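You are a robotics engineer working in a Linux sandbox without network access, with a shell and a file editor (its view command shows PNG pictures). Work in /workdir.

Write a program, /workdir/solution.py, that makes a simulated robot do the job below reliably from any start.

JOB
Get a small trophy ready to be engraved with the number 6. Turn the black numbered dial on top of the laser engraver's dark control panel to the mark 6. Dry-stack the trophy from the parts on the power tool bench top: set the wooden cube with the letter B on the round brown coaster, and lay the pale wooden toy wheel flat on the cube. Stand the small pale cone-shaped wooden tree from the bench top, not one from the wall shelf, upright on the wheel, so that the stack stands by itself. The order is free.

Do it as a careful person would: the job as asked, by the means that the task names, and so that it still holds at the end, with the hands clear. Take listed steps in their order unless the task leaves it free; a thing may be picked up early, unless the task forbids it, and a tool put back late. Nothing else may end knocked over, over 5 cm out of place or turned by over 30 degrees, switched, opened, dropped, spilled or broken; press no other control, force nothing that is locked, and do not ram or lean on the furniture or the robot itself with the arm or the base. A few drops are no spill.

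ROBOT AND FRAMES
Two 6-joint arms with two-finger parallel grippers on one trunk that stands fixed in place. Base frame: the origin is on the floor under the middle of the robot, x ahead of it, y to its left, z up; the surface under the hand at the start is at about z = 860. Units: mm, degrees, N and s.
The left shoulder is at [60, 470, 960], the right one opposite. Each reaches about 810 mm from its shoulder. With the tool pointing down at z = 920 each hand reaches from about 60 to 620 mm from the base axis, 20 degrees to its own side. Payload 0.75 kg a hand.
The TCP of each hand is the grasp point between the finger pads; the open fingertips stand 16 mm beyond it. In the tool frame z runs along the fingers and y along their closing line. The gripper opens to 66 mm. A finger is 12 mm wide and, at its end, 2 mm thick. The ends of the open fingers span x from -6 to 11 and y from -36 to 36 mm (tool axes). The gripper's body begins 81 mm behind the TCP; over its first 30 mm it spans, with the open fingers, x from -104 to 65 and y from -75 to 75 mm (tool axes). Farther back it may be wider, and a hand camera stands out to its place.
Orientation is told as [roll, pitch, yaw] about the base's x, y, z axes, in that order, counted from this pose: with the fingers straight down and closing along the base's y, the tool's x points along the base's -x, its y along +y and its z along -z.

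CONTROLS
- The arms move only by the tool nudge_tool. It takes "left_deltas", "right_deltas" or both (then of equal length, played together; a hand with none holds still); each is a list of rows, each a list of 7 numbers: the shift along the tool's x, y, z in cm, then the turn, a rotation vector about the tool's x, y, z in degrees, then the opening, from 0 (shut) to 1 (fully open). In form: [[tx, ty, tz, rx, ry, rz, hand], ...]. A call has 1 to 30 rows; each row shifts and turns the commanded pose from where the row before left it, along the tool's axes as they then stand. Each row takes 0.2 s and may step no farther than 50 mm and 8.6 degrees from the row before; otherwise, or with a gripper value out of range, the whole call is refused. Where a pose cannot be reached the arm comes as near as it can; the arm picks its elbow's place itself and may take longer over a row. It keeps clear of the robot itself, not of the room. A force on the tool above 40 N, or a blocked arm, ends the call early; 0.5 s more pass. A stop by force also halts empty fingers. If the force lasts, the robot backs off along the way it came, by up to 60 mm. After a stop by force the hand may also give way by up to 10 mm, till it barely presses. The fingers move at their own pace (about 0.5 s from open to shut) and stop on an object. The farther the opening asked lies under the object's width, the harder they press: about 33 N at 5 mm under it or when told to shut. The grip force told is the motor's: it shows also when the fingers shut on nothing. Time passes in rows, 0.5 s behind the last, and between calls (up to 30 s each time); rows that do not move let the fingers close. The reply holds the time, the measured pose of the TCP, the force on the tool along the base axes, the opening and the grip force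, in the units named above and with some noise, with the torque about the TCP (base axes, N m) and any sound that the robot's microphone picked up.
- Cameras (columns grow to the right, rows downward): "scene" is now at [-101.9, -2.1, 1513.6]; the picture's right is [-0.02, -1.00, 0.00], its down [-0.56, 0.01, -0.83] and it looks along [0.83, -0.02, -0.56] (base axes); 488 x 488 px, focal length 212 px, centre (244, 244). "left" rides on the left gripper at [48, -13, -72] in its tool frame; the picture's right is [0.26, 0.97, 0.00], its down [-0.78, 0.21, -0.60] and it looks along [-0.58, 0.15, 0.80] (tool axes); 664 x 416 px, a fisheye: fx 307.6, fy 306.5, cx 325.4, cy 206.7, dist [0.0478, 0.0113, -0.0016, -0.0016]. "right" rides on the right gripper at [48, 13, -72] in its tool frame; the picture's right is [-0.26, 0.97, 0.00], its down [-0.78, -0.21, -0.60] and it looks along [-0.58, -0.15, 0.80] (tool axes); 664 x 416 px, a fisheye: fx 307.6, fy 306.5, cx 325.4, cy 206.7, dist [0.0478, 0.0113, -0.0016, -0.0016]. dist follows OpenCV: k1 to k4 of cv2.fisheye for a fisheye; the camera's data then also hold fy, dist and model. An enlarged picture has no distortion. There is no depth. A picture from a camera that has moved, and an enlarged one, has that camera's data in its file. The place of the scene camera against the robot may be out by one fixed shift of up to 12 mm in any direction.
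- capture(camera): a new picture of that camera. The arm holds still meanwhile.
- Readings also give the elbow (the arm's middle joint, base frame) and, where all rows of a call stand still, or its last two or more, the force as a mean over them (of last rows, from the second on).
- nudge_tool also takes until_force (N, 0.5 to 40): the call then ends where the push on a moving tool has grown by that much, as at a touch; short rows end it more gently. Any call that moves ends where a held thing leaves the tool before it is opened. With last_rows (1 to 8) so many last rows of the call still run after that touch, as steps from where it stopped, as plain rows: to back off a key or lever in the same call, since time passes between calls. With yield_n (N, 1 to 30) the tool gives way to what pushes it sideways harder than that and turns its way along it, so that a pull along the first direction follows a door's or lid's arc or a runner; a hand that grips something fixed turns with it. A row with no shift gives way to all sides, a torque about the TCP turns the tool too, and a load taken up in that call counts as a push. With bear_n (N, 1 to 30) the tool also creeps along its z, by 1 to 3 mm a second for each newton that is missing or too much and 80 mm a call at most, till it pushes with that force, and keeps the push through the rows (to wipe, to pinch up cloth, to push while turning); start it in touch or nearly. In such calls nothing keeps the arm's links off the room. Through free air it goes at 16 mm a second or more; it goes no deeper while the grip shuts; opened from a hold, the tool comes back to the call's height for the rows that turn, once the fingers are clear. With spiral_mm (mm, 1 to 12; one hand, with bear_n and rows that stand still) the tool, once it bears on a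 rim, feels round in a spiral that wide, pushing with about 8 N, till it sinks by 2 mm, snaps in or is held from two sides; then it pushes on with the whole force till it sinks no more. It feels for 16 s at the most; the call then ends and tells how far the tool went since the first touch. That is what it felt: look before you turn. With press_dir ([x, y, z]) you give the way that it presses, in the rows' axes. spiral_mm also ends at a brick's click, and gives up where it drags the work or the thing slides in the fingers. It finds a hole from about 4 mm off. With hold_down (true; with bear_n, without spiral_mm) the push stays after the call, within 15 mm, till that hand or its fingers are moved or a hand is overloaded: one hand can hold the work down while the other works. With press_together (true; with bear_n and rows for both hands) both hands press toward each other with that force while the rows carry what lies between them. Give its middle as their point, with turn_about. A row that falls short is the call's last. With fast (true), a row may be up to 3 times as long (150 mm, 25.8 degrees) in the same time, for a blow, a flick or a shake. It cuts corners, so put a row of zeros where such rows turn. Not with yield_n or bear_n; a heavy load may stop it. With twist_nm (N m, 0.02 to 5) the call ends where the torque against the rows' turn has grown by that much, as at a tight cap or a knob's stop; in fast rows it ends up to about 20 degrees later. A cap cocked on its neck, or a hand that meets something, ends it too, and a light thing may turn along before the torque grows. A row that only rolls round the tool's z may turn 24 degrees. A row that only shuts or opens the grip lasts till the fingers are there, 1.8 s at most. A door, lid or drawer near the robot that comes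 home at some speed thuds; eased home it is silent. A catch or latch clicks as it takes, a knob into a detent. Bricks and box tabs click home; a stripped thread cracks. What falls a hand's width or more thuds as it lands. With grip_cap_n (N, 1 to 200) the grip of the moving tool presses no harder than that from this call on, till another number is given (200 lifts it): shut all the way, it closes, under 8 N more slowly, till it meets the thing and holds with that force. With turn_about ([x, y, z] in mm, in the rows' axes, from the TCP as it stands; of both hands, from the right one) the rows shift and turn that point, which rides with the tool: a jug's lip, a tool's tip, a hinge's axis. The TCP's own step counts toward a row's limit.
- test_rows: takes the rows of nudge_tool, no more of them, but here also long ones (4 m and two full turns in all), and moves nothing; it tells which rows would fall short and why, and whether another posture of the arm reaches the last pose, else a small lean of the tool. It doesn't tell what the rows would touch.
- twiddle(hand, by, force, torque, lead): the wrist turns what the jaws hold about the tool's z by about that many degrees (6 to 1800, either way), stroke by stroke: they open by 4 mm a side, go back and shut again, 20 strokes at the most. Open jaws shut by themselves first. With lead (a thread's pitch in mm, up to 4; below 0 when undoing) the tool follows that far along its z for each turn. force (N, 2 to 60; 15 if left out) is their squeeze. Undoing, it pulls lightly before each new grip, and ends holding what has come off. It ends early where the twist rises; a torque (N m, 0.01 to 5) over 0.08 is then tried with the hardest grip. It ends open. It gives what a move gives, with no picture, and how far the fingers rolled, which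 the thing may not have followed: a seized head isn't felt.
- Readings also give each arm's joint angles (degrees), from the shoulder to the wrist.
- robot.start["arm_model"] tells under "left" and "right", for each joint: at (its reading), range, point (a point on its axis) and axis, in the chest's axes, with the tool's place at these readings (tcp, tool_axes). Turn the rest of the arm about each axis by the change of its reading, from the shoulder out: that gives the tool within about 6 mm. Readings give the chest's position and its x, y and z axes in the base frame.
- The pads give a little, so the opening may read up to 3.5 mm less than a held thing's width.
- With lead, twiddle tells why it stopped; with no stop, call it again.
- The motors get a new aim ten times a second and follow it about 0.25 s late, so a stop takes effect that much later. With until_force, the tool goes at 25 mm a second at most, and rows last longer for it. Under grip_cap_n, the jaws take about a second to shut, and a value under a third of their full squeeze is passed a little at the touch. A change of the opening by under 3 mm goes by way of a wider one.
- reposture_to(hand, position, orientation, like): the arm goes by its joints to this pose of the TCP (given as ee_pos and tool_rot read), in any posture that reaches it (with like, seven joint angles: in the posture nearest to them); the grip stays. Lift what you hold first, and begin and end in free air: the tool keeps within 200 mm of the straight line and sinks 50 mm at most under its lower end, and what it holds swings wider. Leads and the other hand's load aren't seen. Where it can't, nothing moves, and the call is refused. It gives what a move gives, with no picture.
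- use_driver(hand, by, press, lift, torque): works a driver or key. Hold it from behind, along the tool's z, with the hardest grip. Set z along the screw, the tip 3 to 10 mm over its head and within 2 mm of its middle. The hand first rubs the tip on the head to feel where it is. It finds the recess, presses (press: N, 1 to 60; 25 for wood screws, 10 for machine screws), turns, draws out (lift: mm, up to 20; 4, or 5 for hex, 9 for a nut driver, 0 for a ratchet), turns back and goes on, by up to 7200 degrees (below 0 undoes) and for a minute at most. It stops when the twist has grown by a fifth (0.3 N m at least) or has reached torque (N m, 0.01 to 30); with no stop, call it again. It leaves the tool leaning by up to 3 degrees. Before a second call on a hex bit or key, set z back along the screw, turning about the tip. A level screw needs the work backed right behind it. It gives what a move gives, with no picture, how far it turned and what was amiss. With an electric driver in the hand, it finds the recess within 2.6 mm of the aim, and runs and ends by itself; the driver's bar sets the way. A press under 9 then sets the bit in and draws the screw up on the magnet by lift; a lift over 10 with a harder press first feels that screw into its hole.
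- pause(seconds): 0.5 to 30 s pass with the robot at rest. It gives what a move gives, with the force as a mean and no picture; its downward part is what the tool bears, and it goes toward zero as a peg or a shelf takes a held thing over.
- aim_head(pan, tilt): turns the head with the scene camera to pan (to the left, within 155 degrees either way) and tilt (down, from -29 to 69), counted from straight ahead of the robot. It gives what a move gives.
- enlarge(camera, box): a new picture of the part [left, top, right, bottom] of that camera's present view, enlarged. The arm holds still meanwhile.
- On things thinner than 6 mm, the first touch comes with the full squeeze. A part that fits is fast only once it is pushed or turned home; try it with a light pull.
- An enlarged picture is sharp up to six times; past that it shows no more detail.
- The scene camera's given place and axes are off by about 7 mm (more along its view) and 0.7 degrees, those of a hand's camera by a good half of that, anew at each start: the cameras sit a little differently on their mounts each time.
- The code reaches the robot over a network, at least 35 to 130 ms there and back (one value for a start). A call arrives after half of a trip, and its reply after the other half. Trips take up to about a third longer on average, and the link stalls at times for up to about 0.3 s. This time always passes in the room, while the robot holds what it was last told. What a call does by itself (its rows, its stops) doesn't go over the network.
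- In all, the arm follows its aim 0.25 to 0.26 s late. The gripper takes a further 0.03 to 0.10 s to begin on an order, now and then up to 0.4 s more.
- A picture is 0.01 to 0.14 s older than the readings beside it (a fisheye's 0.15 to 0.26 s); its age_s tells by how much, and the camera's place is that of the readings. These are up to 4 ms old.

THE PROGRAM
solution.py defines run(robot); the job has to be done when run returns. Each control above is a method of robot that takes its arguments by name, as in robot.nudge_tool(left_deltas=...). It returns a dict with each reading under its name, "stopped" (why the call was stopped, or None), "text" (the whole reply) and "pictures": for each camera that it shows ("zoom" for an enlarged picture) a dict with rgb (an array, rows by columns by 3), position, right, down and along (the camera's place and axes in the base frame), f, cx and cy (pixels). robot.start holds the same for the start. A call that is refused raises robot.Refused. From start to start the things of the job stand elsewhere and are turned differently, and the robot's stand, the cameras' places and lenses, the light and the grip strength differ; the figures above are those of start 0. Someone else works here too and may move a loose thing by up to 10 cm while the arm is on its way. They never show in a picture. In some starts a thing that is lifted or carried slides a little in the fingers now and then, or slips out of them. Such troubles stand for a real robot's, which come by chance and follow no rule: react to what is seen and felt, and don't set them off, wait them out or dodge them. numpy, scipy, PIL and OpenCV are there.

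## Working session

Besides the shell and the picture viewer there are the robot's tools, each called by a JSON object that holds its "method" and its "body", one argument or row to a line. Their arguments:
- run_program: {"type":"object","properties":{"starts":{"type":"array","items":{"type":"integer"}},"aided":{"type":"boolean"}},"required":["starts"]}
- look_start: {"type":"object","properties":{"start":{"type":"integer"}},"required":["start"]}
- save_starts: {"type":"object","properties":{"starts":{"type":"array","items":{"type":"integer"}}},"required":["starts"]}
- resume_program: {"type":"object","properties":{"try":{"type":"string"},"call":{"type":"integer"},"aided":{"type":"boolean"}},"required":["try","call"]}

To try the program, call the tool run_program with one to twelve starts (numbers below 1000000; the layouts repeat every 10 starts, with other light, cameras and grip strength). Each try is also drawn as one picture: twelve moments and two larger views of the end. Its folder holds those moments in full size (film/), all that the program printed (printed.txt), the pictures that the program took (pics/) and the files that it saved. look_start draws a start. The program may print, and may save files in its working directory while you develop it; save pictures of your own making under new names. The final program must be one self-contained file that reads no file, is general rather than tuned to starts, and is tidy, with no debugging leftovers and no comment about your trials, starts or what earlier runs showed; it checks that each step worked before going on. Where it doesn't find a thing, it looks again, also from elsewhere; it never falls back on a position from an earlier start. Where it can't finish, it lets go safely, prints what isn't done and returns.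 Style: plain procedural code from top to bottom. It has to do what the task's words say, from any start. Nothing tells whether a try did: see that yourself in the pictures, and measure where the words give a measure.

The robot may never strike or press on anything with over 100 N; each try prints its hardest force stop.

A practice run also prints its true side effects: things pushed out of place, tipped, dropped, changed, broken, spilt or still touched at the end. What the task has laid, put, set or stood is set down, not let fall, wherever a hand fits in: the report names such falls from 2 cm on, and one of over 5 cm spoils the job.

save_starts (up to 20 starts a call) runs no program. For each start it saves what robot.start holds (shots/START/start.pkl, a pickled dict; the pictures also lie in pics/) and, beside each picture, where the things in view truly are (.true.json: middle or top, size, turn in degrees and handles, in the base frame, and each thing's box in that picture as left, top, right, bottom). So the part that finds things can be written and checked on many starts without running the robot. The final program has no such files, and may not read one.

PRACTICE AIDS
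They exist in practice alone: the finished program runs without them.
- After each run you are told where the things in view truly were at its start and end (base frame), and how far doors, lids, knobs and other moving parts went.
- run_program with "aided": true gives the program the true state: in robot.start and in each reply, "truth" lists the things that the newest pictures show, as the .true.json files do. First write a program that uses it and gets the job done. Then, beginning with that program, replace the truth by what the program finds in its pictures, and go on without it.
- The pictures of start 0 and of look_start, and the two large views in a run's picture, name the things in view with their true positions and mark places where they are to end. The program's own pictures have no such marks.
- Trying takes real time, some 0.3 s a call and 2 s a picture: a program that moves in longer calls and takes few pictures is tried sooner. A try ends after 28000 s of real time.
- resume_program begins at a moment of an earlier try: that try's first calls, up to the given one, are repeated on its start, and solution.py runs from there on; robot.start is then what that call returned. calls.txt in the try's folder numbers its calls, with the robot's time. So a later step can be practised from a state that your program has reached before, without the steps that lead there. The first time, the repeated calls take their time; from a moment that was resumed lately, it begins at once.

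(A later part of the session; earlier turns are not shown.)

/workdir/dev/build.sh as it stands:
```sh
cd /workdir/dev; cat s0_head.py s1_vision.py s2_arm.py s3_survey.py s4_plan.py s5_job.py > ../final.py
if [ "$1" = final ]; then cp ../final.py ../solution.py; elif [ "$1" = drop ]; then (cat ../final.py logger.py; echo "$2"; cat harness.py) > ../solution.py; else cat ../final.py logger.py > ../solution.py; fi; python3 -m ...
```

```bash
cd /workdir/dev; cat s0_head.py s3_survey.py
```

```text
"""Turn the engraver's dial to 6 and stack cube, wheel and tree on the coaster.

The head camera maps the bench and finds the parts by fitting their outlines.
Each hand finds its true pose in that map by matching its own picture to the
bench's grain, since the motors' readings are off by millimetres and degrees.
Lengths are in mm, angles in degrees, poses are 4 x 4 matrices.
"""
from functools import cache
from itertools import islice, product

import cv2
import numpy as np
from scipy.spatial.transform import Rotation

BENCH_Z = 860.0
PANEL_Z = BENCH_Z + 190.0
MAP_LOW, MAP_HIGH = (210, -470), (860, 470)
STACK = ["coaster", "cube", "wheel", "tree"]
HEIGHT = {"coaster": 14.0, "cube": 40.0, "wheel": 14.0, "tree": 102.0}

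# Round parts as (radius, height) from the foot up, and the circles that show on them.
PROFILE = {
    "coaster": [(43.5, 0), (44.7, 1.5), (44.7, 12.5), (43.5, 14)],
    "wheel": [(20.9, 0), (23.7, 2.8), (23.7, 10.9), (20.9, 14)],
    "tree": [(24.8, 0), (26, 9.7), (16.8, 31), (21.8, 31), (11.5, 54), (15.6, 54), (6.2, 76), (9.5, 76), (1, 101)],
    "knob": [(7, 0), (7, 14), (15.3, 14), (15.3, 20.5), (13.5, 22)],
}
CIRCLES = {
    "coaster": [(44.7, 1.5), (44.7, 12.5), (36.7, 14)],
    "wheel": [(23.7, 2.8), (23.7, 10.9), (20.9, 14), (16.8, 14), (7, 14), (2.7, 14)],
    "tree": PROFILE["tree"][:-1],
    "knob": [(7, 0), (15.3, 14), (15.3, 20.5)],
}

# Bodies to keep clear of, as (x, y, bottom, top, half length, half width, rounding) in each thing's frame.
# The engraver's frame lies at the foot of its dial.
SOLIDS = {
    "coaster": [(0, 0, 0, 14, 0, 0, 45)],
    "cube": [(0, 0, 0, 40, 18, 18, 2)],
    "wheel": [(0, 0, 0, 14, 0, 0, 24)],
    "tree": [(0, 0, 0, 15, 0, 0, 26), (0, 0, 15, 45, 0, 0, 22), (0, 0, 45, 70, 0, 0, 16), (0, 0, 70, 102, 0, 0, 8)],
    "panel": [(15, 250, -190, 0, 175, 300, 0), (-174, 0, -108, -72, 14, 18, 0), (-180, 270, -32, -12, 22, 70, 0),
              (-110, 0, 0, 10, 0, 20, 13)],
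    "knob": [(0, 0, 0, 24, 0, 0, 16)],
}
CLUTTER_HEIGHT = 75.0
GOOD_FIT = {"coaster": 0.35, "cube": 0.33, "wheel": 0.35, "tree": 0.3, "panel": 0.3, "knob": 0.4}
SURE_FIT = 0.48
OFF_CENTRE = 11.0

# The tilts at which a part may be found, most likely first: it may have fallen over or lean on the stack.
REST_TILTS = {"cube": [0, 90, 25, 45], "wheel": [0, 20, 90, 45, 70], "tree": [0, 104, 85, 20]}

# The cube's letter in cells of 2 mm. It is painted on the top, and upright on the side that its foot points to.
LETTER = np.array([[cell == "#" for cell in row] for row in [
    ".............",
    ".#########...",
    ".##########..",
    ".###....###..",
    ".###....###..",
    ".##########..",
    ".#########...",
    ".###....###..",
    ".###.....###.",
    ".###.....###.",
    ".###########.",
    ".##########..",
    "............."]])
CUBE_FACES = [(0, 0, 0), (90, 0, 0), (180, 0, 0), (-90, 0, 0), (0, 90, 0), (0, -90, 0)]

# The dial's marks lie 30 degrees apart, clockwise, with the middle of the scale toward the display.
MARK_STEP, MIDDLE_MARK, WANTED_MARK = 30.0, 4.5, 6

# The arm: link lengths, and how far each joint rests from its aim when it last went down or up in angle.
# The shoulder's lag grows with the reach.
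UPPER_ARM, FOREARM, HAND = 305.9, 300.0, 199.7
JOINT_LAG = np.array([[0.1, 0.1, 0.6, 0.15, 0.45, 0.2], [-0.1, -0.35, -0.05, -0.15, -0.05, -0.2]])
SHOULDER_LAG_PER_MM = np.array([0.0049, 0.0015])
# With the elbow bent less than this, the joints' friction alone can read as a force that stops a move.
STRETCHED = 40.0
OPEN_WIDTH = 66.0
# What the readings may be off by: a shift against the map that both arms share, then each arm's six joints.
ERROR_SPREAD = np.array([10, 10, 4, *[0.5, 0.5, 0.5, 1.5, 1.5, 2] * 2])
# What one picture tells of the tool's pose at best, along and about the base's axes.
SIGHT_DOUBT = np.diag([0.7, 0.7, 0.7, 0.25, 0.25, 0.25]) ** 2

# How far from a thing the hand stops to look, and how high over a goal.
LOOK_FROM, HOVER = 60.0, 20.0
# Risks that call for a detour, and that rule a move out.
AWKWARD, BLOCKED = 9.0, 1000.0
ROUNDS = 24
RANDOM = np.random.default_rng(0)

# One open finger in the tool frame: its outline as the hand camera sees it, and its hull.
FINGER_EDGE = [(-13.3, 36.1, -20), (-1.4, 32.9, 15.4), (8.5, 33.2, 15.8), (14.8, 46.5, -15)]
FINGER_HULL = [(-2, 32.5, 16), (9, 32.5, 16), (9, 35, 16), (-2, 35, 16), (21, 57, -38), (21, 37, -38),
               (-23, 37, -50), (31, 39, -52), (31, 60, -52), (-28, 60, -55), (22, 39, -75), (-28, 39, -75)]

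# Spheres (x, y, z, radius) round a finger, from its inner face, and round the rest of the hand, with a margin.
FINGER_BALLS = np.array([(3.5, 1.5, 11, 5.5), (2, 6, -3, 11), (1, 11, -20, 17), (-9, 15, -42, 18), (12, 15, -42, 18),
                         (-14, 16, -62, 19), (16, 16, -62, 19)])
HAND_BALLS = np.array([*[(0, y, -90, 28) for y in range(-60, 61, 30)], (52, -14, -84, 19), (52, 14, -84, 19),
                       (-92, 0, -120, 38), (-50, 0, -128, 28), (0, 0, -125, 40), (0, 0, -165, 39)])

# How things are gripped: the height on the thing, how far along the tool that spot lies, the best tilt,
# the least and greatest tilt against the thing's own axis, and the width that the fingers then read.
GRIP_HEIGHT = {"cube": 22.0, "wheel": 9.5, "tree": 29.5, "knob": 18.0}
GRIP_DEPTH = {"cube": 7.0, "wheel": 11.0, "tree": 5.0, "knob": 10.0}
GRIP_SHORT = {"cube": (0, 5, 10), "tree": (0, 7)}
GRIP_TILT = {"cube": 25.0, "wheel": 20.0, "tree": 35.0, "knob": 25.0}
GRIP_TILTS = {"cube": (0, 180), "wheel": (0, 100), "tree": (20, 150), "knob": (0, 60)}
GRIP_WIDTH = {"cube": (34, 47), "wheel": (41, 51), "tree": (24, 54), "knob": (24, 36)}


# ---------------------------------------------------------------- finding things

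def close_look(robot, view, point, half=125.0):
    """A picture that reaches so many mm to each side of a point: the head's enlarged, a hand's as it is."""
    if view["dist"] is not None:
        return view
    middle = project(view, np.asarray(point, float))
    reach = min(half * view["focal"][0] / np.linalg.norm(point - view["pose"][:3, 3]), 200)
    middle = np.clip(middle, reach, np.array(view["rgb"].shape[1::-1]) - reach)
    box = [int(value) for value in [*middle - reach, *middle + reach]]
    close = as_view(robot.enlarge(camera="scene", box=box)["pictures"]["zoom"])
    close["pose"][2, 3] = view["pose"][2, 3]
    return close


def on_bench(name, pose):
    """A part in this attitude, resting on the bench with its middle over the origin."""
    x, y, _ = middle_of(name, pose)
    return shifted(pose, (-x, -y, BENCH_Z - place_points(pose, skin(name))[:, 2].min()))


def rest_poses(name, tilt):
    """A thing resting at a tilt, at each turn in which it looks different."""
    if name == "panel":
        return frame((0, 0, PANEL_Z), np.outer(range(-15, 16, 5), (0, 0, 1)))
    turns = np.arange(0, 360 if tilt else 90 if name == "cube" else 1, 15)
    return turned(on_bench(name, frame(turn=(0, tilt, 0))), np.zeros(3), turns)


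def fit_level(view, name, guess, reach, turn=12):
    """Fit a thing that may have slid and turned on what it rests on."""
    pose, score = fit(view, name, guess, [reach, reach, 0, 0, 0, turn * shows_turn(name, guess)])
    if name == "cube":
        return fit(view, name, cube_attitude(view, pose), [3, 3, 0, 0, 0, 4])
    return pose, score


def fit_by_size(view, name, guess):
    """Fit an upright, unturned thing whose distance is left to its apparent size."""
    ray = guess[:3, 3] - view["pose"][:3, 3]
    chance = np.random.default_rng(0).uniform(-1, 1, (3000, 3))
    seeds = np.outer(chance[:, 0] * 50, [*ray / ray[2], 0, 0, 0])
    seeds[:, :2] += chance[:, 1:] * 4
    return fit(view, name, guess, [150, 150, 150, 0, 0, 0], seeds)


def come_to_rest(view, name, pose, coaster):
    """Slide a part along its line of sight until its lowest points lie on the coaster, or else on the bench."""
    points = place_points(pose, skin(name))
    foot = points[points[:, 2] < points[:, 2].min() + 0.5].mean(0)
    ray = foot - view["pose"][:3, 3]
    to_coaster, to_bench = np.outer(BENCH_Z + np.array([HEIGHT["coaster"], 0]) - foot[2], ray / ray[2])
    over_coaster = np.linalg.norm((foot + to_coaster - coaster[:3, 3])[:2]) < PROFILE["coaster"][-1][0]
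    return shifted(pose, to_coaster if over_coaster else to_bench)


def fit_loose(view, name, guess, coaster):
    """Fit a part that lies on the bench or the coaster, or leans on something."""
    pose, _ = fit_level(view, name, guess, 4)
    pose, score = fit_level(view, name, come_to_rest(view, name, pose, coaster), 2, 4)
    aslant, aslant_score = fit(view, name, pose, [4, 4, 0, 14, 14, 8])
    if aslant_score > score + 0.06:
        return come_to_rest(view, name, aslant, coaster), aslant_score
    return pose, score


def colour_map(top, name, known, strict):
    """Where a top view shows a part's paint or wood. Strictly, that is redder than the bench. Others are masked."""
    bright, red, yellow = np.moveaxis(top["tint"], -1, 0)
    wood = (abs(red - 0.16) < 0.11) & (yellow > -0.1) & (bright > -0.75) if strict else ~top["dark"] | (red > 0.2)
    paint = (red < -0.2) & (yellow < -0.35) & (name == "cube")
    others = cover(top, {other: known[other] for other in STACK[1:] if other in known})
    return np.ma.array((wood | paint) & top["bench"] | (name == "panel"), mask=others)


def colour_shares(top, coloured, name, pose):
    """How much of a thing's outline its colour fills, and how much of a rim round it."""
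    outline = cover(top, {name: pose})
    zones = [coloured[zone].compressed() for zone in (grow(outline, -2), grow(outline, 6) & ~grow(outline, 1))]
    return [zone.sum() / (len(zone) + 150) for zone in zones]


def search(top, coloured, name, rests):
    """The five most likely places of a thing anywhere in a top view. Edges near its colour count most."""
    weight = (0.3 + 0.7 * grow(grow(coloured.filled(False), -1), 6)) * ~coloured.mask
    field = edge_fields(top)[0] * weight[..., None].astype(np.float32)
    grid = np.pad(pixel_grid((26, 26)).reshape(-1, 2) * 5 - 62, ((0, 0), (0, 1)))
    found = []
    for x, y in product(*[np.arange(low + 80, high, 130) for low, high in zip(MAP_LOW, MAP_HIGH)]):
        options = []
        for pose in shifted(rests, (x, y, 0)):
            edges = edges_of(name, np.linalg.solve(pose, top["pose"][:, 3])[:3])[::3]
            scores = edge_scores(top, field, edges, shifted(pose, grid))
            options.append((scores.max(), shifted(pose, grid[scores.argmax()])))
        found += sorted(options, key=lambda option: -option[0])[:5]
    found.sort(key=lambda option: -option[0])
    return list(islice((pose for _, pose in found if colour_shares(top, coloured, name, pose)[0] > 0.25), 5))


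def find(robot, view, top, name, known):
    """Search a camera's top view for a thing. Gives its pose and the close picture that confirms it."""
    loosely, strictly = [colour_map(top, name, known, strict) for strict in (False, True)]
    best, found = GOOD_FIT[name], (None, None)
    for tilt in REST_TILTS.get(name, [0]):
        guesses = search(top, strictly if tilt else loosely, name, rest_poses(name, tilt))
        fits = [fit_level(top, name, guess, 7) for guess in guesses]
        fits.sort(key=lambda option: -option[1] * colour_shares(top, loosely, name, option[0])[0])
        for guess, _ in fits[:2]:
            close = close_look(robot, view, middle_of(name, guess))
            if name == "coaster":
                pose, score = fit_by_size(close, name, guess)
            elif name == "panel":
                pose, score = fit_level(close, name, guess, 4, 4)
            else:
                pose, score = fit_loose(close, name, guess, known["coaster"])
            if not is_upright(pose):
                # A fallen part may show only faint edges, so its colour has a say.
                inside, rim = colour_shares(top, strictly, name, pose)
                score += np.interp(inside, [0.2, 0.5], [-0.5, 0]) + max(inside - rim - 0.55, 0) / 2
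            if score > best:
                best, found = score, (pose, close)
                if is_upright(pose) or score > SURE_FIT + 0.04:
                    return found
    return found


def read_dial(view, panel):
    """The mark, with its fraction, at which the white pointer on the black knob stands."""
    places = np.pad(pixel_grid((11, 11)).reshape(-1, 2) * 0.6 - 3, ((0, 0), (0, 1)), constant_values=22.6)
    poses = frame(places[:, None], np.outer(range(-180, 180, 3), (0, 0, 1))).reshape(-1, 4, 4)
    brightness = colours(view["rgb"])[..., 0]
    middle, left, right, behind = [
        sample(brightness, project(view, place_points(panel @ poses, line_edges(ends, spacing=1)[:, :3]))).mean(1)
        for ends in [[(1, y, 0), (12, y, 0)] for y in (0, 3.5, -3.5)] + [[(-4, 0, 0), (-10, 0, 0)]]]
    contrast = middle - np.maximum((left + right) / 2, behind)
    # The slant of the edges in a strip along the pointer gives its angle more finely.
    pointer = poses[contrast.argmax()]
    strip = np.pad(pixel_grid((17, 14)) / 2 + (4.5, -4), ((0, 0), (0, 0), (0, 1)))
    for _ in range(3):
        across, along = np.gradient(sample(brightness, project(view, place_points(panel @ pointer, strip))))
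        pointer = pointer @ frame(turn=(0, 0, -np.degrees((across * along).sum() / ((across ** 2).sum() + 1e-6))))
    return MIDDLE_MARK - heading(pointer[:3, 0]) / MARK_STEP if contrast.max() > 0.6 else None


def mark_bench(ground, poses):
    """Note in the top view where the bench is bare, and how far each spot is from its edge and from other gear."""
    things, bench = grow(cover(ground, poses), 8), grow(ground["bench"], -12)
    gear = grow(grow(ground["dark"] & bench & ~things, -7), 7)
    ground["flat"] = bench & ~things & ~grow(gear, 10)
    ground["gear"], ground["edge"] = depth_in(~gear), depth_in(bench)


def top_of(name, pose):
    """Where the next part's foot belongs."""
    return frame(pose[:3, 3] + (0, 0, HEIGHT[name]))


def check_stack(robot, world, head, coaster):
    """Note which parts stand squarely on the coaster. Gives the poses of all that were seen there."""
    stack = [shifted(pose, (coaster - world["stack"][0])[:3, 3]) for pose in world["stack"][:3]] or [coaster]
    while stack:
        name, goal = STACK[len(stack)], top_of(STACK[len(stack) - 1], stack[-1])
        pose, score = fit_level(close_look(robot, head, middle_of(name, goal)), name, goal, 22, 45)
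        if score > GOOD_FIT[name]:
            square = is_upright(pose) and np.linalg.norm(middle_of(name, pose) - middle_of(name, goal)) < OFF_CENTRE
            world["stack"] = stack + [pose] * int(square)
            return dict(zip(STACK, stack + [pose]))
        stack.pop()
    world["stack"] = [coaster]
    return {"coaster": coaster}


def survey(robot, world, pan):
    """Map the bench, find the panel and the parts, and read the dial. Tells what it didn't find."""
    robot.aim_head(pan=pan, tilt=42)
    head = as_view(robot.capture(camera="scene")["pictures"]["scene"])
    tiles = [close_look(robot, head, (500, y, BENCH_Z), 275) for y in (-300, 0, 300)]
    coaster, close = find(robot, head, top_view(tiles, BENCH_Z), "coaster", {})
    if coaster is None:
        return ["coaster"]
    # The bare coaster's known size tells the camera's true height over the bench.
    for view in [head, close, *tiles]:
        view["pose"][2, 3] += world.setdefault("head error", BENCH_Z - coaster[2, 3])
    coaster, _ = fit_level(close, "coaster", frame((*coaster[:2, 3], BENCH_Z)), 6)
    panel, close = find(robot, head, top_view(tiles, PANEL_Z), "panel", {})
    world["mark"] = None if panel is None else read_dial(close, panel)
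    if world["mark"] is None:
        return ["dial"]
    world["poses"] = poses = dict(check_stack(robot, world, head, coaster), panel=panel, knob=panel)
    world["ground"] = ground = top_view(tiles, BENCH_Z)
    for name in [name for name in ("tree", "cube", "wheel") if name not in poses]:
        pose, _ = find(robot, head, ground, name, poses)
        if pose is not None:
            poses[name] = pose
    mark_bench(ground, poses)
    return [name for name in STACK if name not in poses]
```

```bash
cd /workdir/dev; cat s4_plan.py s5_job.py
```

```text
# ---------------------------------------------------------------- planning

def arm_balls(arm, poses, angles):
    """Middles and radii of spheres that enclose the arm and what it holds, for each true pose."""
    half_width = (OPEN_WIDTH if arm["part"] is None else arm["width"]) / 2
    finger = FINGER_BALLS + (0, half_width, 0, 0)
    balls = [finger, finger * (1, -1, 1, 1), HAND_BALLS]
    if arm["part"]:
        balls.append(np.pad(place_points(arm["held"], skin(arm["part"])[::6]), ((0, 0), (0, 1))))
    balls = np.vstack(balls)
    swing, lift = np.radians(angles[:, 0]), np.radians(angles[:, 1])
    upper = UPPER_ARM * np.column_stack([np.sin(lift) * np.cos(swing), np.sin(lift) * np.sin(swing), np.cos(lift)])
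    elbow = (arm["shoulder"] + arm["error"]["mean"][:3] + upper)[:, None]
    wrist = place_points(poses, [(0, 0, -HAND)])
    forearm = wrist + (elbow - wrist) * np.linspace(0, 1, 9)[:, None]
    middles = np.concatenate([place_points(poses, balls[:, :3]), forearm, elbow - upper[:, None] * 0.2], axis=1)
    return middles, np.concatenate([balls[:, 3], [41, 46, 46, 46, 40, 40, 40, 42, 54, 50]])


def map_value(ground, key, points):
    """What a map of the bench holds under points."""
    pixels = project(ground, points * (1, 1, 0) + (0, 0, BENCH_Z)).clip(0, np.array(ground[key].shape[::-1]) - 1)
    return ground[key][pixels[..., 1].astype(int), pixels[..., 0].astype(int)]


def clearance(world, middles, radii, ignore):
    """For each set of spheres, the gap to the nearest thing; negative if one is inside it.

    The fingertips and the load may come as near to the bench as they like.
    """
    height = middles[..., 2] - BENCH_Z
    gap = np.hypot(map_value(world["ground"], "gear", middles), (height - CLUTTER_HEIGHT).clip(0)) - 1
    for name, pose in world["poses"].items():
        local = (middles - pose[:3, 3]) @ pose[:3, :3]
        for x, y, bottom, top, length, width, rounding in SOLIDS[name] if name != ignore else []:
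            out = abs(local - (x, y, (bottom + top) / 2)) - (length, width, (top - bottom) / 2)
            aside = np.linalg.norm(out[..., :2].clip(0), axis=-1) + out[..., :2].max(-1).clip(None, 0) - rounding
            inside = np.maximum(aside, out[..., 2]).clip(None, 0)
            gap = np.minimum(gap, np.hypot(aside.clip(0), out[..., 2].clip(0)) + inside)
    over_bench = np.where(height < radii, 1, np.where(radii < 12, 1000, 2)) * (height - radii)
    return np.minimum(gap - radii, over_bench).min(1)


def risk(world, arm, poses, ignore=None, wanted_gap=25.0):
    """How awkward true tool poses are: 0 with room to spare, BLOCKED and more if out of reach or in something."""
    angles = to_joints(arm, poses)
    room, gap = joint_room(angles), np.full(len(poses), -20.0)
    near = room > -3
    gap[near] = clearance(world, *arm_balls(arm, poses[near], angles[near]), ignore)
    awkward = (1 - room / 20).clip(0) ** 2 + (angles[:, 3] / 150) ** 2 + (angles[:, 5] / 120) ** 2
    awkward += ((STRETCHED - angles[:, 2]) / 15).clip(0) ** 2 + 3 * (1 - gap / wanted_gap).clip(0) ** 2
    depth = -gap.clip(None, 0) - room.clip(None, 0)
    return np.where(depth > 0, BLOCKED * (1 + depth / 20), awkward)


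def stand_risk(world, arm, name, poses, wanted=True):
    """The risk of gripping or releasing a thing in tool poses and of backing out of them; more where that failed."""
    tilt, slope = lean_of(poses)[1], abs(poses[..., 2, 1])
    risks = np.where(wanted & (tilt > -65) & (tilt < 82) & (slope < 0.4), 0.0, BLOCKED)
    for back, up in [(0, 0), (LOOK_FROM, 0), (20, 0), (40, 0), (0, HOVER)]:
        able = risks < BLOCKED
        if able.any():
            steps = lifted(backed(poses[able], back), up)
            risks[able] = np.maximum(risks[able], risk(world, dict(arm, part=None), steps, name))
    for failed in arm["failed"]:
        unlike = (distance(poses, failed) / 35) ** 2 + 2.5 * ((poses - failed)[..., :3, :3] ** 2).sum((-1, -2))
        risks += 4 * np.exp(-unlike)
    return risks + ((tilt - GRIP_TILT[name]) / 42) ** 2 + (slope / 0.3) ** 2


def grips(name):
    """Tool poses in a thing's frame, by kind and side, and a cost for those short of its middle or askew to it."""
    least, most = GRIP_TILTS[name]
    tilts = [tilt for tilt in range(-176, 181, 4) if least <= abs(tilt) <= most]
    tilt, short = np.transpose(list(product(tilts, GRIP_SHORT.get(name, [0]))))
    kinds = leaning((0, 0, GRIP_HEIGHT[name]), 0, tilt) @ frame(np.outer(GRIP_DEPTH[name] + short, (0, 0, -1)))
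    if name == "cube":
        # A cube that lies on its side may also be pinched between its top and its foot.
        endwise = offset(lifted(kinds, -2), np.outer(90 * np.sign(tilt + 1), np.eye(6)[3]), np.array([0, 0, 20]))
        near = abs(tilt) < 92
        kinds, short = np.concatenate([kinds, endwise[near]]), np.concatenate([short, short[near]])
    if name == "tree":
        # The tree may also be taken by its next tier or by its foot.
        kinds = np.concatenate([kinds, lifted(kinds, 23), lifted(kinds, -21)])
        short = np.concatenate([short, short + 15, short + 20])
    sides = np.add.outer([0, -15, 15], range(0, 360, 90)).ravel() if name == "cube" else np.arange(0, 360, 7.5)
    costs = (short[:, None] / 10) ** 2 + 6 * (name == "cube") * (sides % 90 > 0)
    return turned(kinds[:, None] @ frame((-3, 0, 0)), np.zeros(3), sides), costs


def grip_table(world, arms, name, poses, wanted=(True, True)):
    """The risks of tool poses for each arm, as far as they are wanted."""
    return np.stack([stand_risk(world, arm, name, poses, mask) for arm, mask in zip(arms, wanted)])


def spare_poses(world, name, pose):
    """Poses on the bare bench in which a part could be put down for a while, as it is or more upright."""
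    ground = world["ground"]
    pixels = np.argwhere(depth_in(ground["flat"]) > 32 + HEIGHT[name] / 3)[:, ::-1]
    spots = on_plane(ground, RANDOM.choice(pixels, 600), BENCH_Z) * (1, 1, 0)
    righted = frame(turn=(0, 0 if pose[2, 2] > -0.7 else 90, 0))
    rests = np.stack([on_bench(name, righted), on_bench(name, pose)] * 300)
    return shifted(turned(rests, np.zeros(3), RANDOM.uniform(0, 360, 600)), spots)


def plan_move(world, arms, name, goal):
    """Arm, grip and goal for a part: the stack if one grip gets it there well, else a spot on the way."""
    start = world["poses"][name]
    options, costs = grips(name)
    picks = grip_table(world, arms, name, start @ options) + costs
    ends = turned(goal @ options[:, :1], goal[:3, 3], np.arange(0, 360, 7.5))
    places = grip_table(world, arms, name, ends).min(-1, keepdims=True)
    totals = picks + places
    if totals.min() > AWKWARD:
        spots = spare_poses(world, name, start)
        for spot in spots[distance(spots, start).argsort()]:
            outset = picks + 1 + distance(spot, start) / 100 + places.min()
            there = outset + grip_table(world, arms, name, spot @ options, outset < min(totals.min(), BLOCKED))
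            if there.min() < totals.min():
                onward = grip_table(world, arms, name, spot @ options, places < BLOCKED) + costs + places
                # Where no one grip leads on, a more upright spot is better, and one nearer to a shoulder.
                reach = min(np.linalg.norm(spot[:3, 3] - arm["shoulder"]) for arm in arms)
                there += min(onward.min(), AWKWARD * (3 - spot[2, 2]) + reach / 40) - places.min()
            if there.min() < totals.min():
                totals, goal = there, spot
    index, kind, side = np.unravel_index(totals.argmin(), totals.shape)
    return (arms[index], start @ options[kind, side], goal) if totals.min() < BLOCKED else (None, None, None)


def plan_stroke(world, arms, angle):
    """Arm, grip and angle of the best stroke that turns the knob by the angle, or by whole marks of it."""
    knob = world["poses"]["knob"]
    picks = knob @ grips("knob")[0].reshape(-1, 4, 4)
    best = (BLOCKED, None, None, None)
    for limit, arm in product((3, 2, 1), arms):
        stroke = angle if abs(angle) < (limit + 0.5) * MARK_STEP else np.sign(angle) * limit * MARK_STEP
        risks = np.zeros(len(picks))
        for part_way in np.linspace(0, stroke, 7):
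            poses = turned(picks, knob[:3, 3], part_way)
            risks = np.maximum(risks, stand_risk(world, arm, "knob", poses, risks < BLOCKED))
        total = risks.min() + 0.5 * abs(angle - stroke) / MARK_STEP
        best = min(best, (total, arm, picks[risks.argmin()], stroke), key=lambda move: move[0])
    return best[1:]


def swings(arm, one, other):
    """The most that any joint turns between true poses."""
    return abs(to_joints(arm, one) - to_joints(arm, other)).max(-1)


def lookout(world, arm, pose):
    """A roomy tool pose behind and above the given one, from which the hand camera sees the bench."""
    azimuth, tilt = lean_of(pose)
    choices = np.array(list(product([50, 0, -50, -100, -150], [-50, 0, 50], [90, 130, 170])), float)
    places = pose[:3, 3] + choices @ frame(turn=(0, 0, azimuth + 180 * (tilt < 0)))[:3, :3].T
    leans = np.clip([tilt - 20, tilt], min(tilt, 0), [30, 45])
    poses = np.concatenate([leaning(places, azimuth, lean) for lean in leans])
    costs = distance(poses, backed(pose, 110)) / 100 + (swings(arm, poses, pose) / 90) ** 2
    return poses[np.argmin(risk(world, arm, poses, wanted_gap=60) + costs)]


def rate_way(world, arm, corners):
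    """The cost of a way through corners, its poses and their risks. A load is best carried low over the bench."""
    way = np.vstack([between(one, other, 14 if arm["part"] else 20) for one, other in zip(corners, corners[1:])])
    steps = swings(arm, way, np.stack([corners[0], *way[:-1]]))
    risks = risk(world, arm, way, arm["part"], 25 if arm["part"] else 50) + 3 * BLOCKED * (steps > 25)
    costs = risks + 0.3 + (steps.clip(0, 25) / 12) ** 4
    if arm["part"]:
        height = place_points(way @ arm["held"], skin(arm["part"])[::6])[..., 2].min(1) - BENCH_Z
        costs += np.maximum((height - HOVER) / 50, (HOVER - height) / 8)
        costs += (1 - map_value(world["ground"], "edge", way[:, :3, 3]) / 50).clip(0)
    return costs.sum(), way, risks


def plan_way(world, arm, end):
    """Poses along a clear way from where the tool is to the end, or None."""
    start = tool_pose(arm)
    late_rise = blend(start, end, np.array([0, 1, 1]) * (1 - 90 / max(np.linalg.norm((end - start)[:2, 3]), 90)))
    late_rise[1:, 2, 3] = start[2, 3], end[2, 3]
    by_joints = np.stack([to_true(arm, angles) for angles in np.linspace(*to_joints(arm, np.stack([start, end])), 5)])
    seeds = [late_rise, *[lifted(blend(start, end, (0, 0.5, 1)), height) for height in (0, 70)],
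             lifted(by_joints[1:4], 30), lifted(by_joints[:3], 120)]
    least, bearable = np.inf, max(BLOCKED, 1.05 * risk(world, arm, start[None], arm["part"])[0])
    for attempt in range(1200):
        corners = seeds[attempt % 5] if attempt < 5 or attempt % 3 == 0 else best
        noise = RANDOM.normal(size=(3, 6)) * (1, 1, 1, 0.15, 0.15, 0.15) * RANDOM.choice([8, 25, 70])
        corners = offset(corners, noise * (RANDOM.random((3, 1)) < 0.6) * (attempt >= 5), corners[:, :3, 3])
        cost, way, risks = rate_way(world, arm, [start, *corners, end])
        if cost < least:
            least, best, best_way, worst = cost, corners, way, risks.max()
        if attempt >= 300 and worst < bearable:
            return best_way
    return None


# ---------------------------------------------------------------- the steps of the job

def travel(robot, world, arm, end):
    way = plan_way(world, arm, end)
    if way is None:
        print(f"The {arm['name']} arm has no clear way.")
    return way is not None and follow(robot, arm, way)


def see_again(view, world, name, reach):
    """Renew where a part is against the hand, and tell whether it is still there."""
    known = world["poses"][name]
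    reach = reach if view["located"] else reach + 4
    pose, score = fit(view, name, known, [reach, reach, reach / 2, 0, 0, 8 * shows_turn(name, known)])
    if score < GOOD_FIT[name]:
        aslant = pose if is_upright(known) else fit(view, name, known, [reach, reach, reach / 2, 20, 20, 20])[0]
        aslant, aslant_score = fit(view, name, aslant, [4, 4, 4, 8, 8, 8])
        pose, score = (aslant, aslant_score) if aslant_score > GOOD_FIT[name] else (pose, score)
    if score > GOOD_FIT[name] * 0.8:
        world["poses"][name] = pose
    return score > GOOD_FIT[name] * 0.8


def take_hold(robot, world, arm, name, pick):
    """Close in on a thing, looking at it on the way, and grip it."""
    poses = world["poses"]
    grip, arm["target"] = np.linalg.inv(poses[name]) @ pick, name
    if name != "knob" and travel(robot, world, arm, lookout(world, arm, pick)):
        hand_view(robot, world, arm)
    if not travel(robot, world, arm, backed(pick, LOOK_FROM)):
        return False
    for reach, short in [(18, 24), (5, 0)]:
        view = hand_view(robot, world, arm)
        if not (see_panel(view, world, arm) if name == "knob" else see_again(view, world, name, reach)):
            print(f"The {name} is not where it was seen.")
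            return False
        pick = poses[name] @ grip
        if risk(world, arm, pick[None], name)[0] > 1.25 * BLOCKED:
            print(f"The {name} is out of reach with this grip.")
            return False
        if not settle(robot, arm, backed(pick, short), 2 + short / 12):
            return False
    set_opening(robot, arm, 0, 8)
    if not GRIP_WIDTH[name][0] < arm["width"] < GRIP_WIDTH[name][1]:
        print(f"The fingers missed the {name}.")
        return False
    return True


def turn_dial(robot, world, arms):
    """One stroke of the knob toward the wanted mark. Gives the arm that was used."""
    arm, pick, stroke = plan_stroke(world, arms, (world["mark"] - WANTED_MARK) * MARK_STEP)
    if arm is None:
        print("No grip turns the dial.")
    elif not take_hold(robot, world, arm, "knob", pick):
        arm["failed"].append(pick)
    else:
        world["strokes"] += 1
        angles = np.linspace(0, stroke, int(abs(stroke) / 3) + 2)[1:]
        if not follow(robot, arm, turned(tool_pose(arm), world["poses"]["knob"][:3, 3], angles), touching=True):
            arm["failed"].append(pick)
    return arm


def is_holding(arm):
    return arm["part"] is not None and GRIP_WIDTH[arm["part"]][0] < arm["width"] < GRIP_WIDTH[arm["part"]][1]


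def see_load(view, arm):
    """Renew how the part sits in the fingers, since it may have slid or turned between the pads."""
    name, tool = arm["part"], tool_pose(arm)
    known = tool @ arm["held"]
    pose, score = fit(view, name, known, [4] * 6)
    for attempt in range(6):
        slides = np.random.default_rng(attempt).normal(size=(2500, 6)) * (7, 0, 9, 0, 14, 0)
        seeds = (slides.reshape(-1, 3) @ tool[:3, :3].T).reshape(-1, 6)
        slid, _ = fit(view, name, known, [16, 16, 16, 30, 30, 30], seeds)
        slid, slid_score = fit(view, name, slid, [4] * 6)
        slid_score -= 0.03 + (np.linalg.norm(middle_of(name, slid) - middle_of(name, known)) / 70) ** 2
        if slid_score > score:
            pose, score = slid, slid_score
        if score > SURE_FIT:
            break
    if score > GOOD_FIT[name] * 0.8:
        arm["held"] = np.linalg.inv(tool) @ pose


def support_is_gone(view, world, arm, name):
    """Look past the held part at what it is to stand on. A hand that points nearly level sees too little of it."""
    load = grow(cover(view, {arm["part"]: tool_pose(arm) @ arm["held"]}), 4)
    past = {key: value for key, value in dict(view, hidden=view["hidden"] | load).items() if key != "fields"}
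    shows = lean_of(tool_pose(arm))[1] < 55 and len(open_edges(past, name, world["poses"][name])) > 50
    return shows and not see_again(past, world, name, 6)


def lower(robot, arm, place, most):
    """Go down in steps from just over a tool pose to at most so far below it. Tells whether the load is borne."""
    depths = [-7, *range(5, most + 1, 4)]
    for above, depth in zip(depths, depths[1:]):
        if not follow(robot, arm, between(lifted(place, -above), lifted(place, -depth), 2), touching=True):
            return False
        if tool_pose(arm)[2, 3] > place[2, 3] - depth + 3.5:
            return True
    print(f"Nothing bears the {arm['part']}.")
    return False


def let_go(robot, arm):
    arm["part"] = None
    set_opening(robot, arm, OPEN_WIDTH)


def place_for(arm, goal):
    """The tool pose that puts the held part at the goal. The soft arm slides outward a little as it touches down."""
    outward = (goal[:3, 3] - arm["shoulder"]) * (1, 1, 0)
    return shifted(goal, -2 * outward / np.linalg.norm(outward)) @ np.linalg.inv(arm["held"])


def set_down(robot, world, arm, goal, support=None):
    """Carry the held part over the goal, look again, lower it until it is borne and let go."""
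    name, place = arm["part"], place_for(arm, goal)
    for _ in range(3):
        if not travel(robot, world, arm, lifted(place, HOVER)):
            break
        view = hand_view(robot, world, arm)
        if not is_holding(arm):
            break
        see_load(view, arm)
        if support and support_is_gone(view, world, arm, support):
            print(f"The {support} is not where it was seen.")
            break
        if support:
            goal = shifted(goal, (top_of(support, world["poses"][support]) - goal)[:3, 3])
        place = place_for(arm, goal)
        if distance(tool_pose(arm), lifted(place, HOVER)) > 9:
            continue
        if settle(robot, arm, lifted(place, 7)) and lower(robot, arm, place, 13):
            let_go(robot, arm)
            world["poses"][name] = goal
            return
        break
    if is_holding(arm):
        arm["failed"].append(place)


def best_goal(world, arm, goals):
    """Of several poses for the held part, the one that is near and suits the arm best."""
    places = goals @ np.linalg.inv(arm["held"])
    return goals[np.argmin(stand_risk(world, arm, arm["part"], places) + distance(places, tool_pose(arm)) / 100)]


def stack_part(robot, world, arms):
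    """Take the next part to the stack, or nearer to it. Gives the arm that was used."""
    support, name = STACK[len(world["stack"]) - 1:][:2]
    top = top_of(support, world["poses"][support])
    arm, pick, goal = plan_move(world, arms, name, top)
    if arm is None:
        print(f"No grip takes the {name} to the stack.")
        return None
    if not take_hold(robot, world, arm, name, pick):
        arm["failed"].append(pick)
        return arm
    start = world["poses"].pop(name)
    arm["part"], arm["held"] = name, np.linalg.inv(tool_pose(arm)) @ start
    follow(robot, arm, between(tool_pose(arm), lifted(tool_pose(arm), HOVER), 5))
    if is_holding(arm):
        see_load(hand_view(robot, world, arm), arm)
    if is_holding(arm) and goal is top:
        set_down(robot, world, arm, best_goal(world, arm, turned(top, top[:3, 3], np.arange(0, 360, 5))), support)
    elif is_holding(arm):
        set_down(robot, world, arm, goal)
    for _ in range(3):
        if is_holding(arm):
            set_down(robot, world, arm, best_goal(world, arm, spare_poses(world, name, start)))
    return arm


def withdraw(robot, world, arm):
    """Free the hand, draw it clear and take it home. It goes straight up from a part that it has lost."""
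    if is_holding(arm):
        lower(robot, arm, lifted(tool_pose(arm), -7), int(tool_pose(arm)[2, 3] - BENCH_Z))
    lost = arm["part"] is not None
    if lost or arm["opening"] < 1:
        let_go(robot, arm)
    start = tool_pose(arm)
    way = between(start, lifted(start, 100) if lost else backed(start, LOOK_FROM), 8)
    risks = risk(world, arm, way, arm["target"])
    way = way[np.cumprod(risks <= max(BLOCKED, risks[0])) > 0]
    if len(way) and start[2, 3] < PANEL_Z + 70:
        follow(robot, arm, way)
    for _ in range(3):
        if travel(robot, world, arm, to_true(arm, arm["home"])):
            break


def find_by_hand(robot, world, arm, names):
    """Search for parts with a hand's camera, from high on that hand's side of the coaster."""
    poses = world["poses"]
    over = leaning(poses["coaster"][:3, 3] + (0, 0, 270), -70 * np.sign(arm["shoulder"][1]), 0)
    way = blend(to_true(arm, arm["home"]), over, np.linspace(0.2, 0.8, 7))
    if travel(robot, world, arm, way[np.argmin(risk(world, arm, way, wanted_gap=60) - np.arange(7))]):
        view = hand_view(robot, world, arm)
        for name in names:
            pose, _ = find(robot, view, dict(top_view([view], BENCH_Z), bench=world["ground"]["bench"]), name, poses)
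            if pose is not None:
                poses[name] = pose
    travel(robot, world, arm, to_true(arm, arm["home"]))
    return [name for name in names if name not in poses]


def take_stock(robot, world, arms):
    """Survey the bench, looking again and from elsewhere for what is missing. Tells whether all was found."""
    for pan in np.roll([0, 25, -25], world["stuck"]).tolist():
        missing = survey(robot, world, pan)
        for arm in arms:
            if missing and missing[0] in STACK[1:]:
                missing = find_by_hand(robot, world, arm, missing)
        if not missing:
            return True
        print("Not found: " + ", ".join(missing) + ".")
    return False


def dial_is_set(world):
    """Whether the pointer is on the wanted mark: to within 4 degrees, or 7 after many strokes."""
    return world["mark"] is not None and abs(world["mark"] - WANTED_MARK) < (0.12 if world["strokes"] < 5 else 0.24)


def work_left(world):
    left = [f"stack the {name}" for name in STACK[max(len(world["stack"]), 1):]]
    return left if dial_is_set(world) else left + [f"turn the dial to {WANTED_MARK}"]


def run(robot):
    arms = new_arms(robot.start)
    world = {"mark": None, "stack": [], "strokes": 0, "stuck": 0}
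    try:
        for arm in arms:
            calibrate_camera(arm, robot.start["pictures"][arm["name"]])
            reset_aim(robot, arm)
        for rounds_left in range(ROUNDS, -1, -1):
            if not take_stock(robot, world, arms) or not work_left(world) or not rounds_left or world["stuck"] > 3:
                break
            arm = None if dial_is_set(world) else turn_dial(robot, world, arms)
            if arm is None and len(world["stack"]) < len(STACK):
                arm = stack_part(robot, world, arms)
            if arm is not None:
                withdraw(robot, world, arm)
                continue
            # Nothing was in reach. A look with each hand's camera tells the arms' true reach for the next round.
            world["stuck"] += 1
            for arm in arms:
                find_by_hand(robot, world, arm, [])
    except robot.Refused as refusal:
        print(f"The robot refused a call: {refusal}")
        for arm in arms:
            if distance(tool_pose(arm), to_true(arm, arm["home"])) > 30:
                reset_aim(robot, arm)
                withdraw(robot, world, arm)
    print("Not done: " + ", ".join(work_left(world)) + "." if work_left(world) else "The job is done.")
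```

```bash
cd /workdir/dev; sh build.sh final; cat fake.py; cat ../lg.sh ../short.sh; sh ../short.sh 027_start54 160 | tail -40
```

```text
# a stand-in robot that serves enlargements from logged pictures
for f in ['s0_head.py','s1_vision.py','s2_arm.py','s3_survey.py','dbg.py']: exec(open('/workdir/dev/'+f).read())
class Fake:
    def __init__(s,run):
        s.L=load(run); s.start=s.L[0]; s.scene=s.L[1]['pictures']['scene']; s.Z=[as_view(s.scene)]+[as_view(e['pictures']['zoom']) for e in s.L if e['tag'].startswith('zoom')]; s.n=0
    def aim_head(s,**k): pass
    def capture(s,camera): return {'pictures':{'scene':s.scene}}
    def enlarge(s,camera,box):
        s.n+=1; p=dict(s.scene); k=488/(box[2]-box[0]); p.update(f=p['f']*k,cx=(p['cx']-box[0])*k,cy=(p['cy']-box[1])*k); p.pop('fy',None)
        v=as_view(p); R=rays(v,pixel_grid((488,488)))*500+v['pose'][:3,3]; im=np.zeros((488,488,3),np.uint8)
        for z in sorted(s.Z,key=lambda z:z['focal'][0]):
            u=project(z,R); ok=(u>1).all(-1)&(u<486).all(-1); im[ok]=sample(z['rgb'],u)[ok]
        p['rgb']=im; return {'pictures':{'zoom':p}}
import glob,json,os
def pic(path):
    j=json.load(open(path+'.json')); j['rgb']=cv2.imread(path+'.png')[...,::-1].copy(); return j
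class Fake2(Fake):
    """The survey that ends with this call of a run."""
    def __init__(s,run,call):
        nth=sum('aim_head' in l for l in open(f'/workdir/runs/{run}/calls.txt').readlines()[:call])
        F=sorted((f[:-4] for f in glob.glob(f'/workdir/runs/{run}/pics/*.png') if f.endswith(('scene.png','zoom.png'))),key=lambda f:int(os.path.basename(f).split('_')[0]))
        K=[i for i,f in enumerate(F) if f.endswith('scene') and i+1<len(F) and F[i+1].endswith('zoom')]+[len(F)]
        s.scene=pic(F[K[nth-1]]); s.Z=[as_view(pic(f)) for f in F[K[nth-1]:K[nth]]]; s.n=0
# compact view of a run's log: lg.sh RUN [grep -v pattern]
sed -E "s/\('(dial|block|aster|wheel| tree)', /(/g; s/\.0([],)])/\1/g; s/ +/ /g; s/\[ /[/g; s/, /,/g; s/ True / /; s/ at \[/ @[/" /workdir/runs/$1/log.txt
# the main events of a run: short.sh RUN
sh /workdir/lg.sh $1 | grep -E "PLAN|>>>|grip 0|DROP| T \[|SURVEY \['" | sed -E 's/array//g; s/ F \[.*//; s/\.[0-9]+//g' | cut -c1-${2:-125}
[13 3s] PLAN cube left direct from [337 176 860. ] [0. 0. 1.]
[23 38s] grip 0 39 [335 178 894]
[26 48s] DROP cube 90 [546 133 892] [-0. 0. 1.]
[43 65s] PLAN cube left direct from [550 114 860. ] [0. 0. 1.]
[53 105s] grip 0 39 [549. 115 893]
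[61 124s] go l 7 T [625 157 926. ] [-14. 30.] miss [1 -0 4] F13 [55. 41.]
[76 139s] PLAN wheel left direct from [350 101 860. ] [0. 0. 1.]
[85 175s] grip 0 45 [349 103 880]
[88 186s] DROP wheel 73 [559 146 921] [0 0. 1. ]
[105 202s] PLAN wheel left direct from [557. 144 860. ] [0. 0. 1.]
[114 239s] grip 0 46 [555 146 880]
[120 254s] go l 7 T [625 158. 930] [-20. 28.] miss [2 0 2] F20 [56. 38.]
[121 256s] go l 3 T [625 158. 926] [-20. 28.] miss [2 0 6] F11 [56. 38.]
[135 271s] PLAN tree left direct from [381 -18 860. ] [0. 0. 1.]
[145 306s] grip 0 46 [380 -18. 895]
[153 330s] go l 7 T [626 160 968] [-0. 37.] miss [1 -1 3] F23 [52. 42.]
[154 332s] go l 3 T [626 160 964] [-0. 37.] miss [1 -1 7] F7 [52. 42.]
[165 346s] SURVEY ['coaster'] 3 3 (90) ([633,153,894],0) ([631,153,867],0) ([632,155,921],0) ([630,155,979],0)
[165 346s] >>> Not found: coaster.
[173 350s] >>> The job is done.
```

```bash
cd /workdir/dev; cat t38.py; cat dbg.py; sh ../short.sh 027_start52 170 | tail -50
```

```text
# first surveys of logged runs under artificial casts. t38.py PART PARTS [cast]
exec(open('fake.py').read()); import sys,time,re
runs=sorted(pickle.load(open('/tmp/seen.pkl','rb')).values())[int(sys.argv[1])::int(sys.argv[2])]
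CASTS=[(1.3,.98,.8),(.8,1,1.25),(.55,.55,.55),(1.35,1.35,1.35),(1.15,.9,.6),(.9,1.1,.9),(1.45,1.1,.9)]
_f=fit_loose
def fit_loose(v,n,g,c):
    P,sc=_f(v,n,g,c); S.append(f'{n[:2]}{sc:.2f}'+('' if is_upright(P) else 'T')); return P,sc
LAY={0:((560,130),(371,67),(451,-79),(350,-100),(380,-220)),1:((560,180),(309,55),(458,-7),(350,-50),(380,-170)),2:((660,230),(546,132),(627,-125),(450,0),(480,-120)),3:((560,130),(351,130),(526,-150),(350,-100),(380,-220)),4:((560,330),(338,176),(630,153),(350,100),(380,-20)),5:((610,180),(373,42),(587,-51),(400,-50),(430,-170)),6:((610,180),(336,74),(524,6),(400,-50),(430,-170)),7:((560,230),(326,206),(490,63),(350,0),(380,-120)),8:((560,230),(380,91),(511,39),(350,0),(380,-120)),9:((560,230),(316,92),(493,28),(350,0),(380,-120))}
for i,run in enumerate(runs):
    r=Fake2(run,5); cast=CASTS[(i+3*int(sys.argv[1]))%7] if len(sys.argv)>3 else (1,1,1)
    if run.endswith('52'): cast=(1,1,1)
    for z in r.Z: z['rgb']=(z['rgb']*np.array(cast)).clip(0,255).astype(np.uint8)
    r.scene['rgb']=r.Z[0]['rgb']; w={'stack':[]}; S=[]; miss=survey(r,w,0); err=None
    if not miss:
        E=np.array([w['poses'][n][:2,3] for n in('panel','cube','coaster','wheel','tree')])-LAY[int(run[-1])]; err=abs(E-E[2]).max().round(0),all(is_upright(p) for p in w['poses'].values())
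        g=w['ground']; S.append('flat %.2f gear %.2f'%(g['flat'].mean(),(g['gear']==0).mean()))
    print(run[-2:],cast if cast!=(1,1,1) else '',miss,'%.2f'%(w.get('mark') or 0),*(err or ()),*S,flush=True)
import pickle
np.set_printoptions(precision=2,suppress=True,linewidth=170)
def load(run): return pickle.load(open(f'/workdir/runs/{run}/log.pkl','rb'))
TRUE={'cube':'letter block','wheel':'toy wheel','tree':'turned tree','coaster':'coaster','panel':'laser engraver numeral dial'}
def true_pose(truth,name):
    t=[t for t in truth if t['name']==TRUE[name]]
    if not t: return None
    t=t[0]
    if name=='panel': return frame(t['pivot'])
    return frame([*t['centre'][:2],t['foot_top_z'][0]],[0,0,t['yaw']])
def draw(view,items,scale=2,crop=None,text=''):
    im=cv2.resize(view['rgb'],None,fx=scale,fy=scale,interpolation=cv2.INTER_CUBIC); allp=[]
    if 'hidden' in view:
        h=cv2.resize(view['hidden'].astype(np.uint8),None,fx=scale,fy=scale)>0; im[h]=(im[h]*.6+[0,0,90]).astype(np.uint8)
    for name,pose in items:
        e=open_edges(view,name,pose); px=(project(view,place_points(pose,e[:,:3]))+.5)*scale-.5; allp.append(px)
        for u in px: cv2.circle(im,(int(round(u[0]*4)),int(round(u[1]*4))),4,(0,255,0) if name!='coaster' else (0,255,255),-1,shift=2)
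    if crop:
        a=np.vstack(allp); c=(a.min(0)+a.max(0))/2; im=cv2.getRectSubPix(im,(crop,crop),(float(round(c[0]))+.5,float(round(c[1]))+.5))
    cv2.putText(im,text,(3,14),0,.5,(255,0,0),1)
    return im
def sheet(ims,cols,out='/workdir/pics/a.png'):
    h=max(i.shape[0] for i in ims); w=max(i.shape[1] for i in ims); M=np.zeros((h*((len(ims)+cols-1)//cols),w*min(cols,len(ims)),3),np.uint8)
    for k,i in enumerate(ims): M[k//cols*h:k//cols*h+i.shape[0],k%cols*w:k%cols*w+i.shape[1]]=i
    cv2.imwrite(out,M[...,::-1])
def views(run):
    out=[]
    for n,name,pose,score,v,guess,spread in pickle.load(open(f'/workdir/runs/{run}/views.pkl','rb')):
        v=dict(v); v['rgb']=cv2.imdecode(v['rgb'],1)
        if 'hidden' in v: v['hidden']=cv2.imdecode(v['hidden'],0)>0
        out.append((n,name,pose,score,v,guess,spread))
    return out
[13 3s] PLAN cube right direct from [536 124. 860. ] [0. 0. 1.]
[18 31s] >>> The cube is out of reach with this grip.
[32 46s] PLAN cube left (([410.,91.,860.]),([0.,0.,1.])) from [536 124. 860. ] [0. 0. 1.]
[34 72s] >>> The left arm has no clear way.
[47 87s] PLAN cube right (([475.,71.,860.]),([0.,0.,1.])) from [536 124. 860. ] [0. 0. 1.]
[57 132s] grip 0 38 [533 117. 893]
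[63 146s] go r 7 T [468. 65 888] [31. 56.] miss [2 0 7] F7 [58. 55.]
[79 162s] PLAN cube right direct from [475 70. 860. ] [0. 0. 1.]
[89 205s] grip 0 38 [472 66 891]
[92 214s] DROP cube 35 [605 -107 899] [0 0. 1. ]
[108 232s] PLAN cube right direct from [593 -116 874. ] [0. 0. 1.]
[117 268s] grip 0 38 [591 -119 908]
[123 281s] go r 7 T [614 -133 902] [30. 33.] miss [2 1 5] F16 [56. 45.]
[137 295s] PLAN wheel right direct from [442 -6 860. ] [0. 0. 1.]
[146 329s] grip 0 46 [439 -8 880]
[149 339s] DROP wheel 37 [599 -111 938] [-0. 0. 1.]
[162 356s] SURVEY ['coaster'] 3 2 (90) ([630,-125,894],0) ([627,-125,867],0) ([593,-82,877],153) ([480,-120,911],0)
[162 356s] >>> Not found: coaster.
[178 360s] PLAN wheel None False from [766 -40 882] [-0. -1. 0]
[178 360s] >>> No grip takes the wheel to the stack.
[191 411s] SURVEY ['coaster'] 3 2 (90) ([630,-125,894],0) ([627,-125,867],0) ([593,-82,877],153) ([480,-120,911],0)
[191 411s] >>> Not found: coaster.
[198 414s] SURVEY ['coaster'] 3 2 (90) ([630,-125,894],0) ([627,-125,867],0) ([593,-82,877],153) ([480,-120,911],0)
[198 414s] >>> Not found: coaster.
[217 418s] PLAN wheel None False from [760 204 881] [-0. 1. 0]
[217 418s] >>> No grip takes the wheel to the stack.
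[239 487s] PLAN wheel None False from [773 -40 882] [-0. -1. 0]
[239 487s] >>> No grip takes the wheel to the stack.
[252 544s] SURVEY ['coaster'] 3 2 (90) ([630,-125,894],0) ([627,-125,867],0) ([593,-82,877],153) ([480,-120,911],0)
[252 544s] >>> Not found: coaster.
[267 549s] PLAN wheel None False from [744 -40 883. ] [-0. -1. 0]
[267 549s] >>> No grip takes the wheel to the stack.
[280 602s] SURVEY ['coaster'] 2 2 (90) ([630,-125,894],0) ([627,-125,867],0) ([593,-82,877],153) ([480,-120,911],0)
[280 602s] >>> Not found: coaster.
[287 606s] SURVEY ['coaster'] 2 2 (90) ([630,-125,894],0) ([627,-125,867],0) ([593,-82,877],153) ([480,-120,911],0)
[287 606s] >>> Not found: coaster.
[302 609s] >>> Not done: stack the wheel,stack the tree.
```

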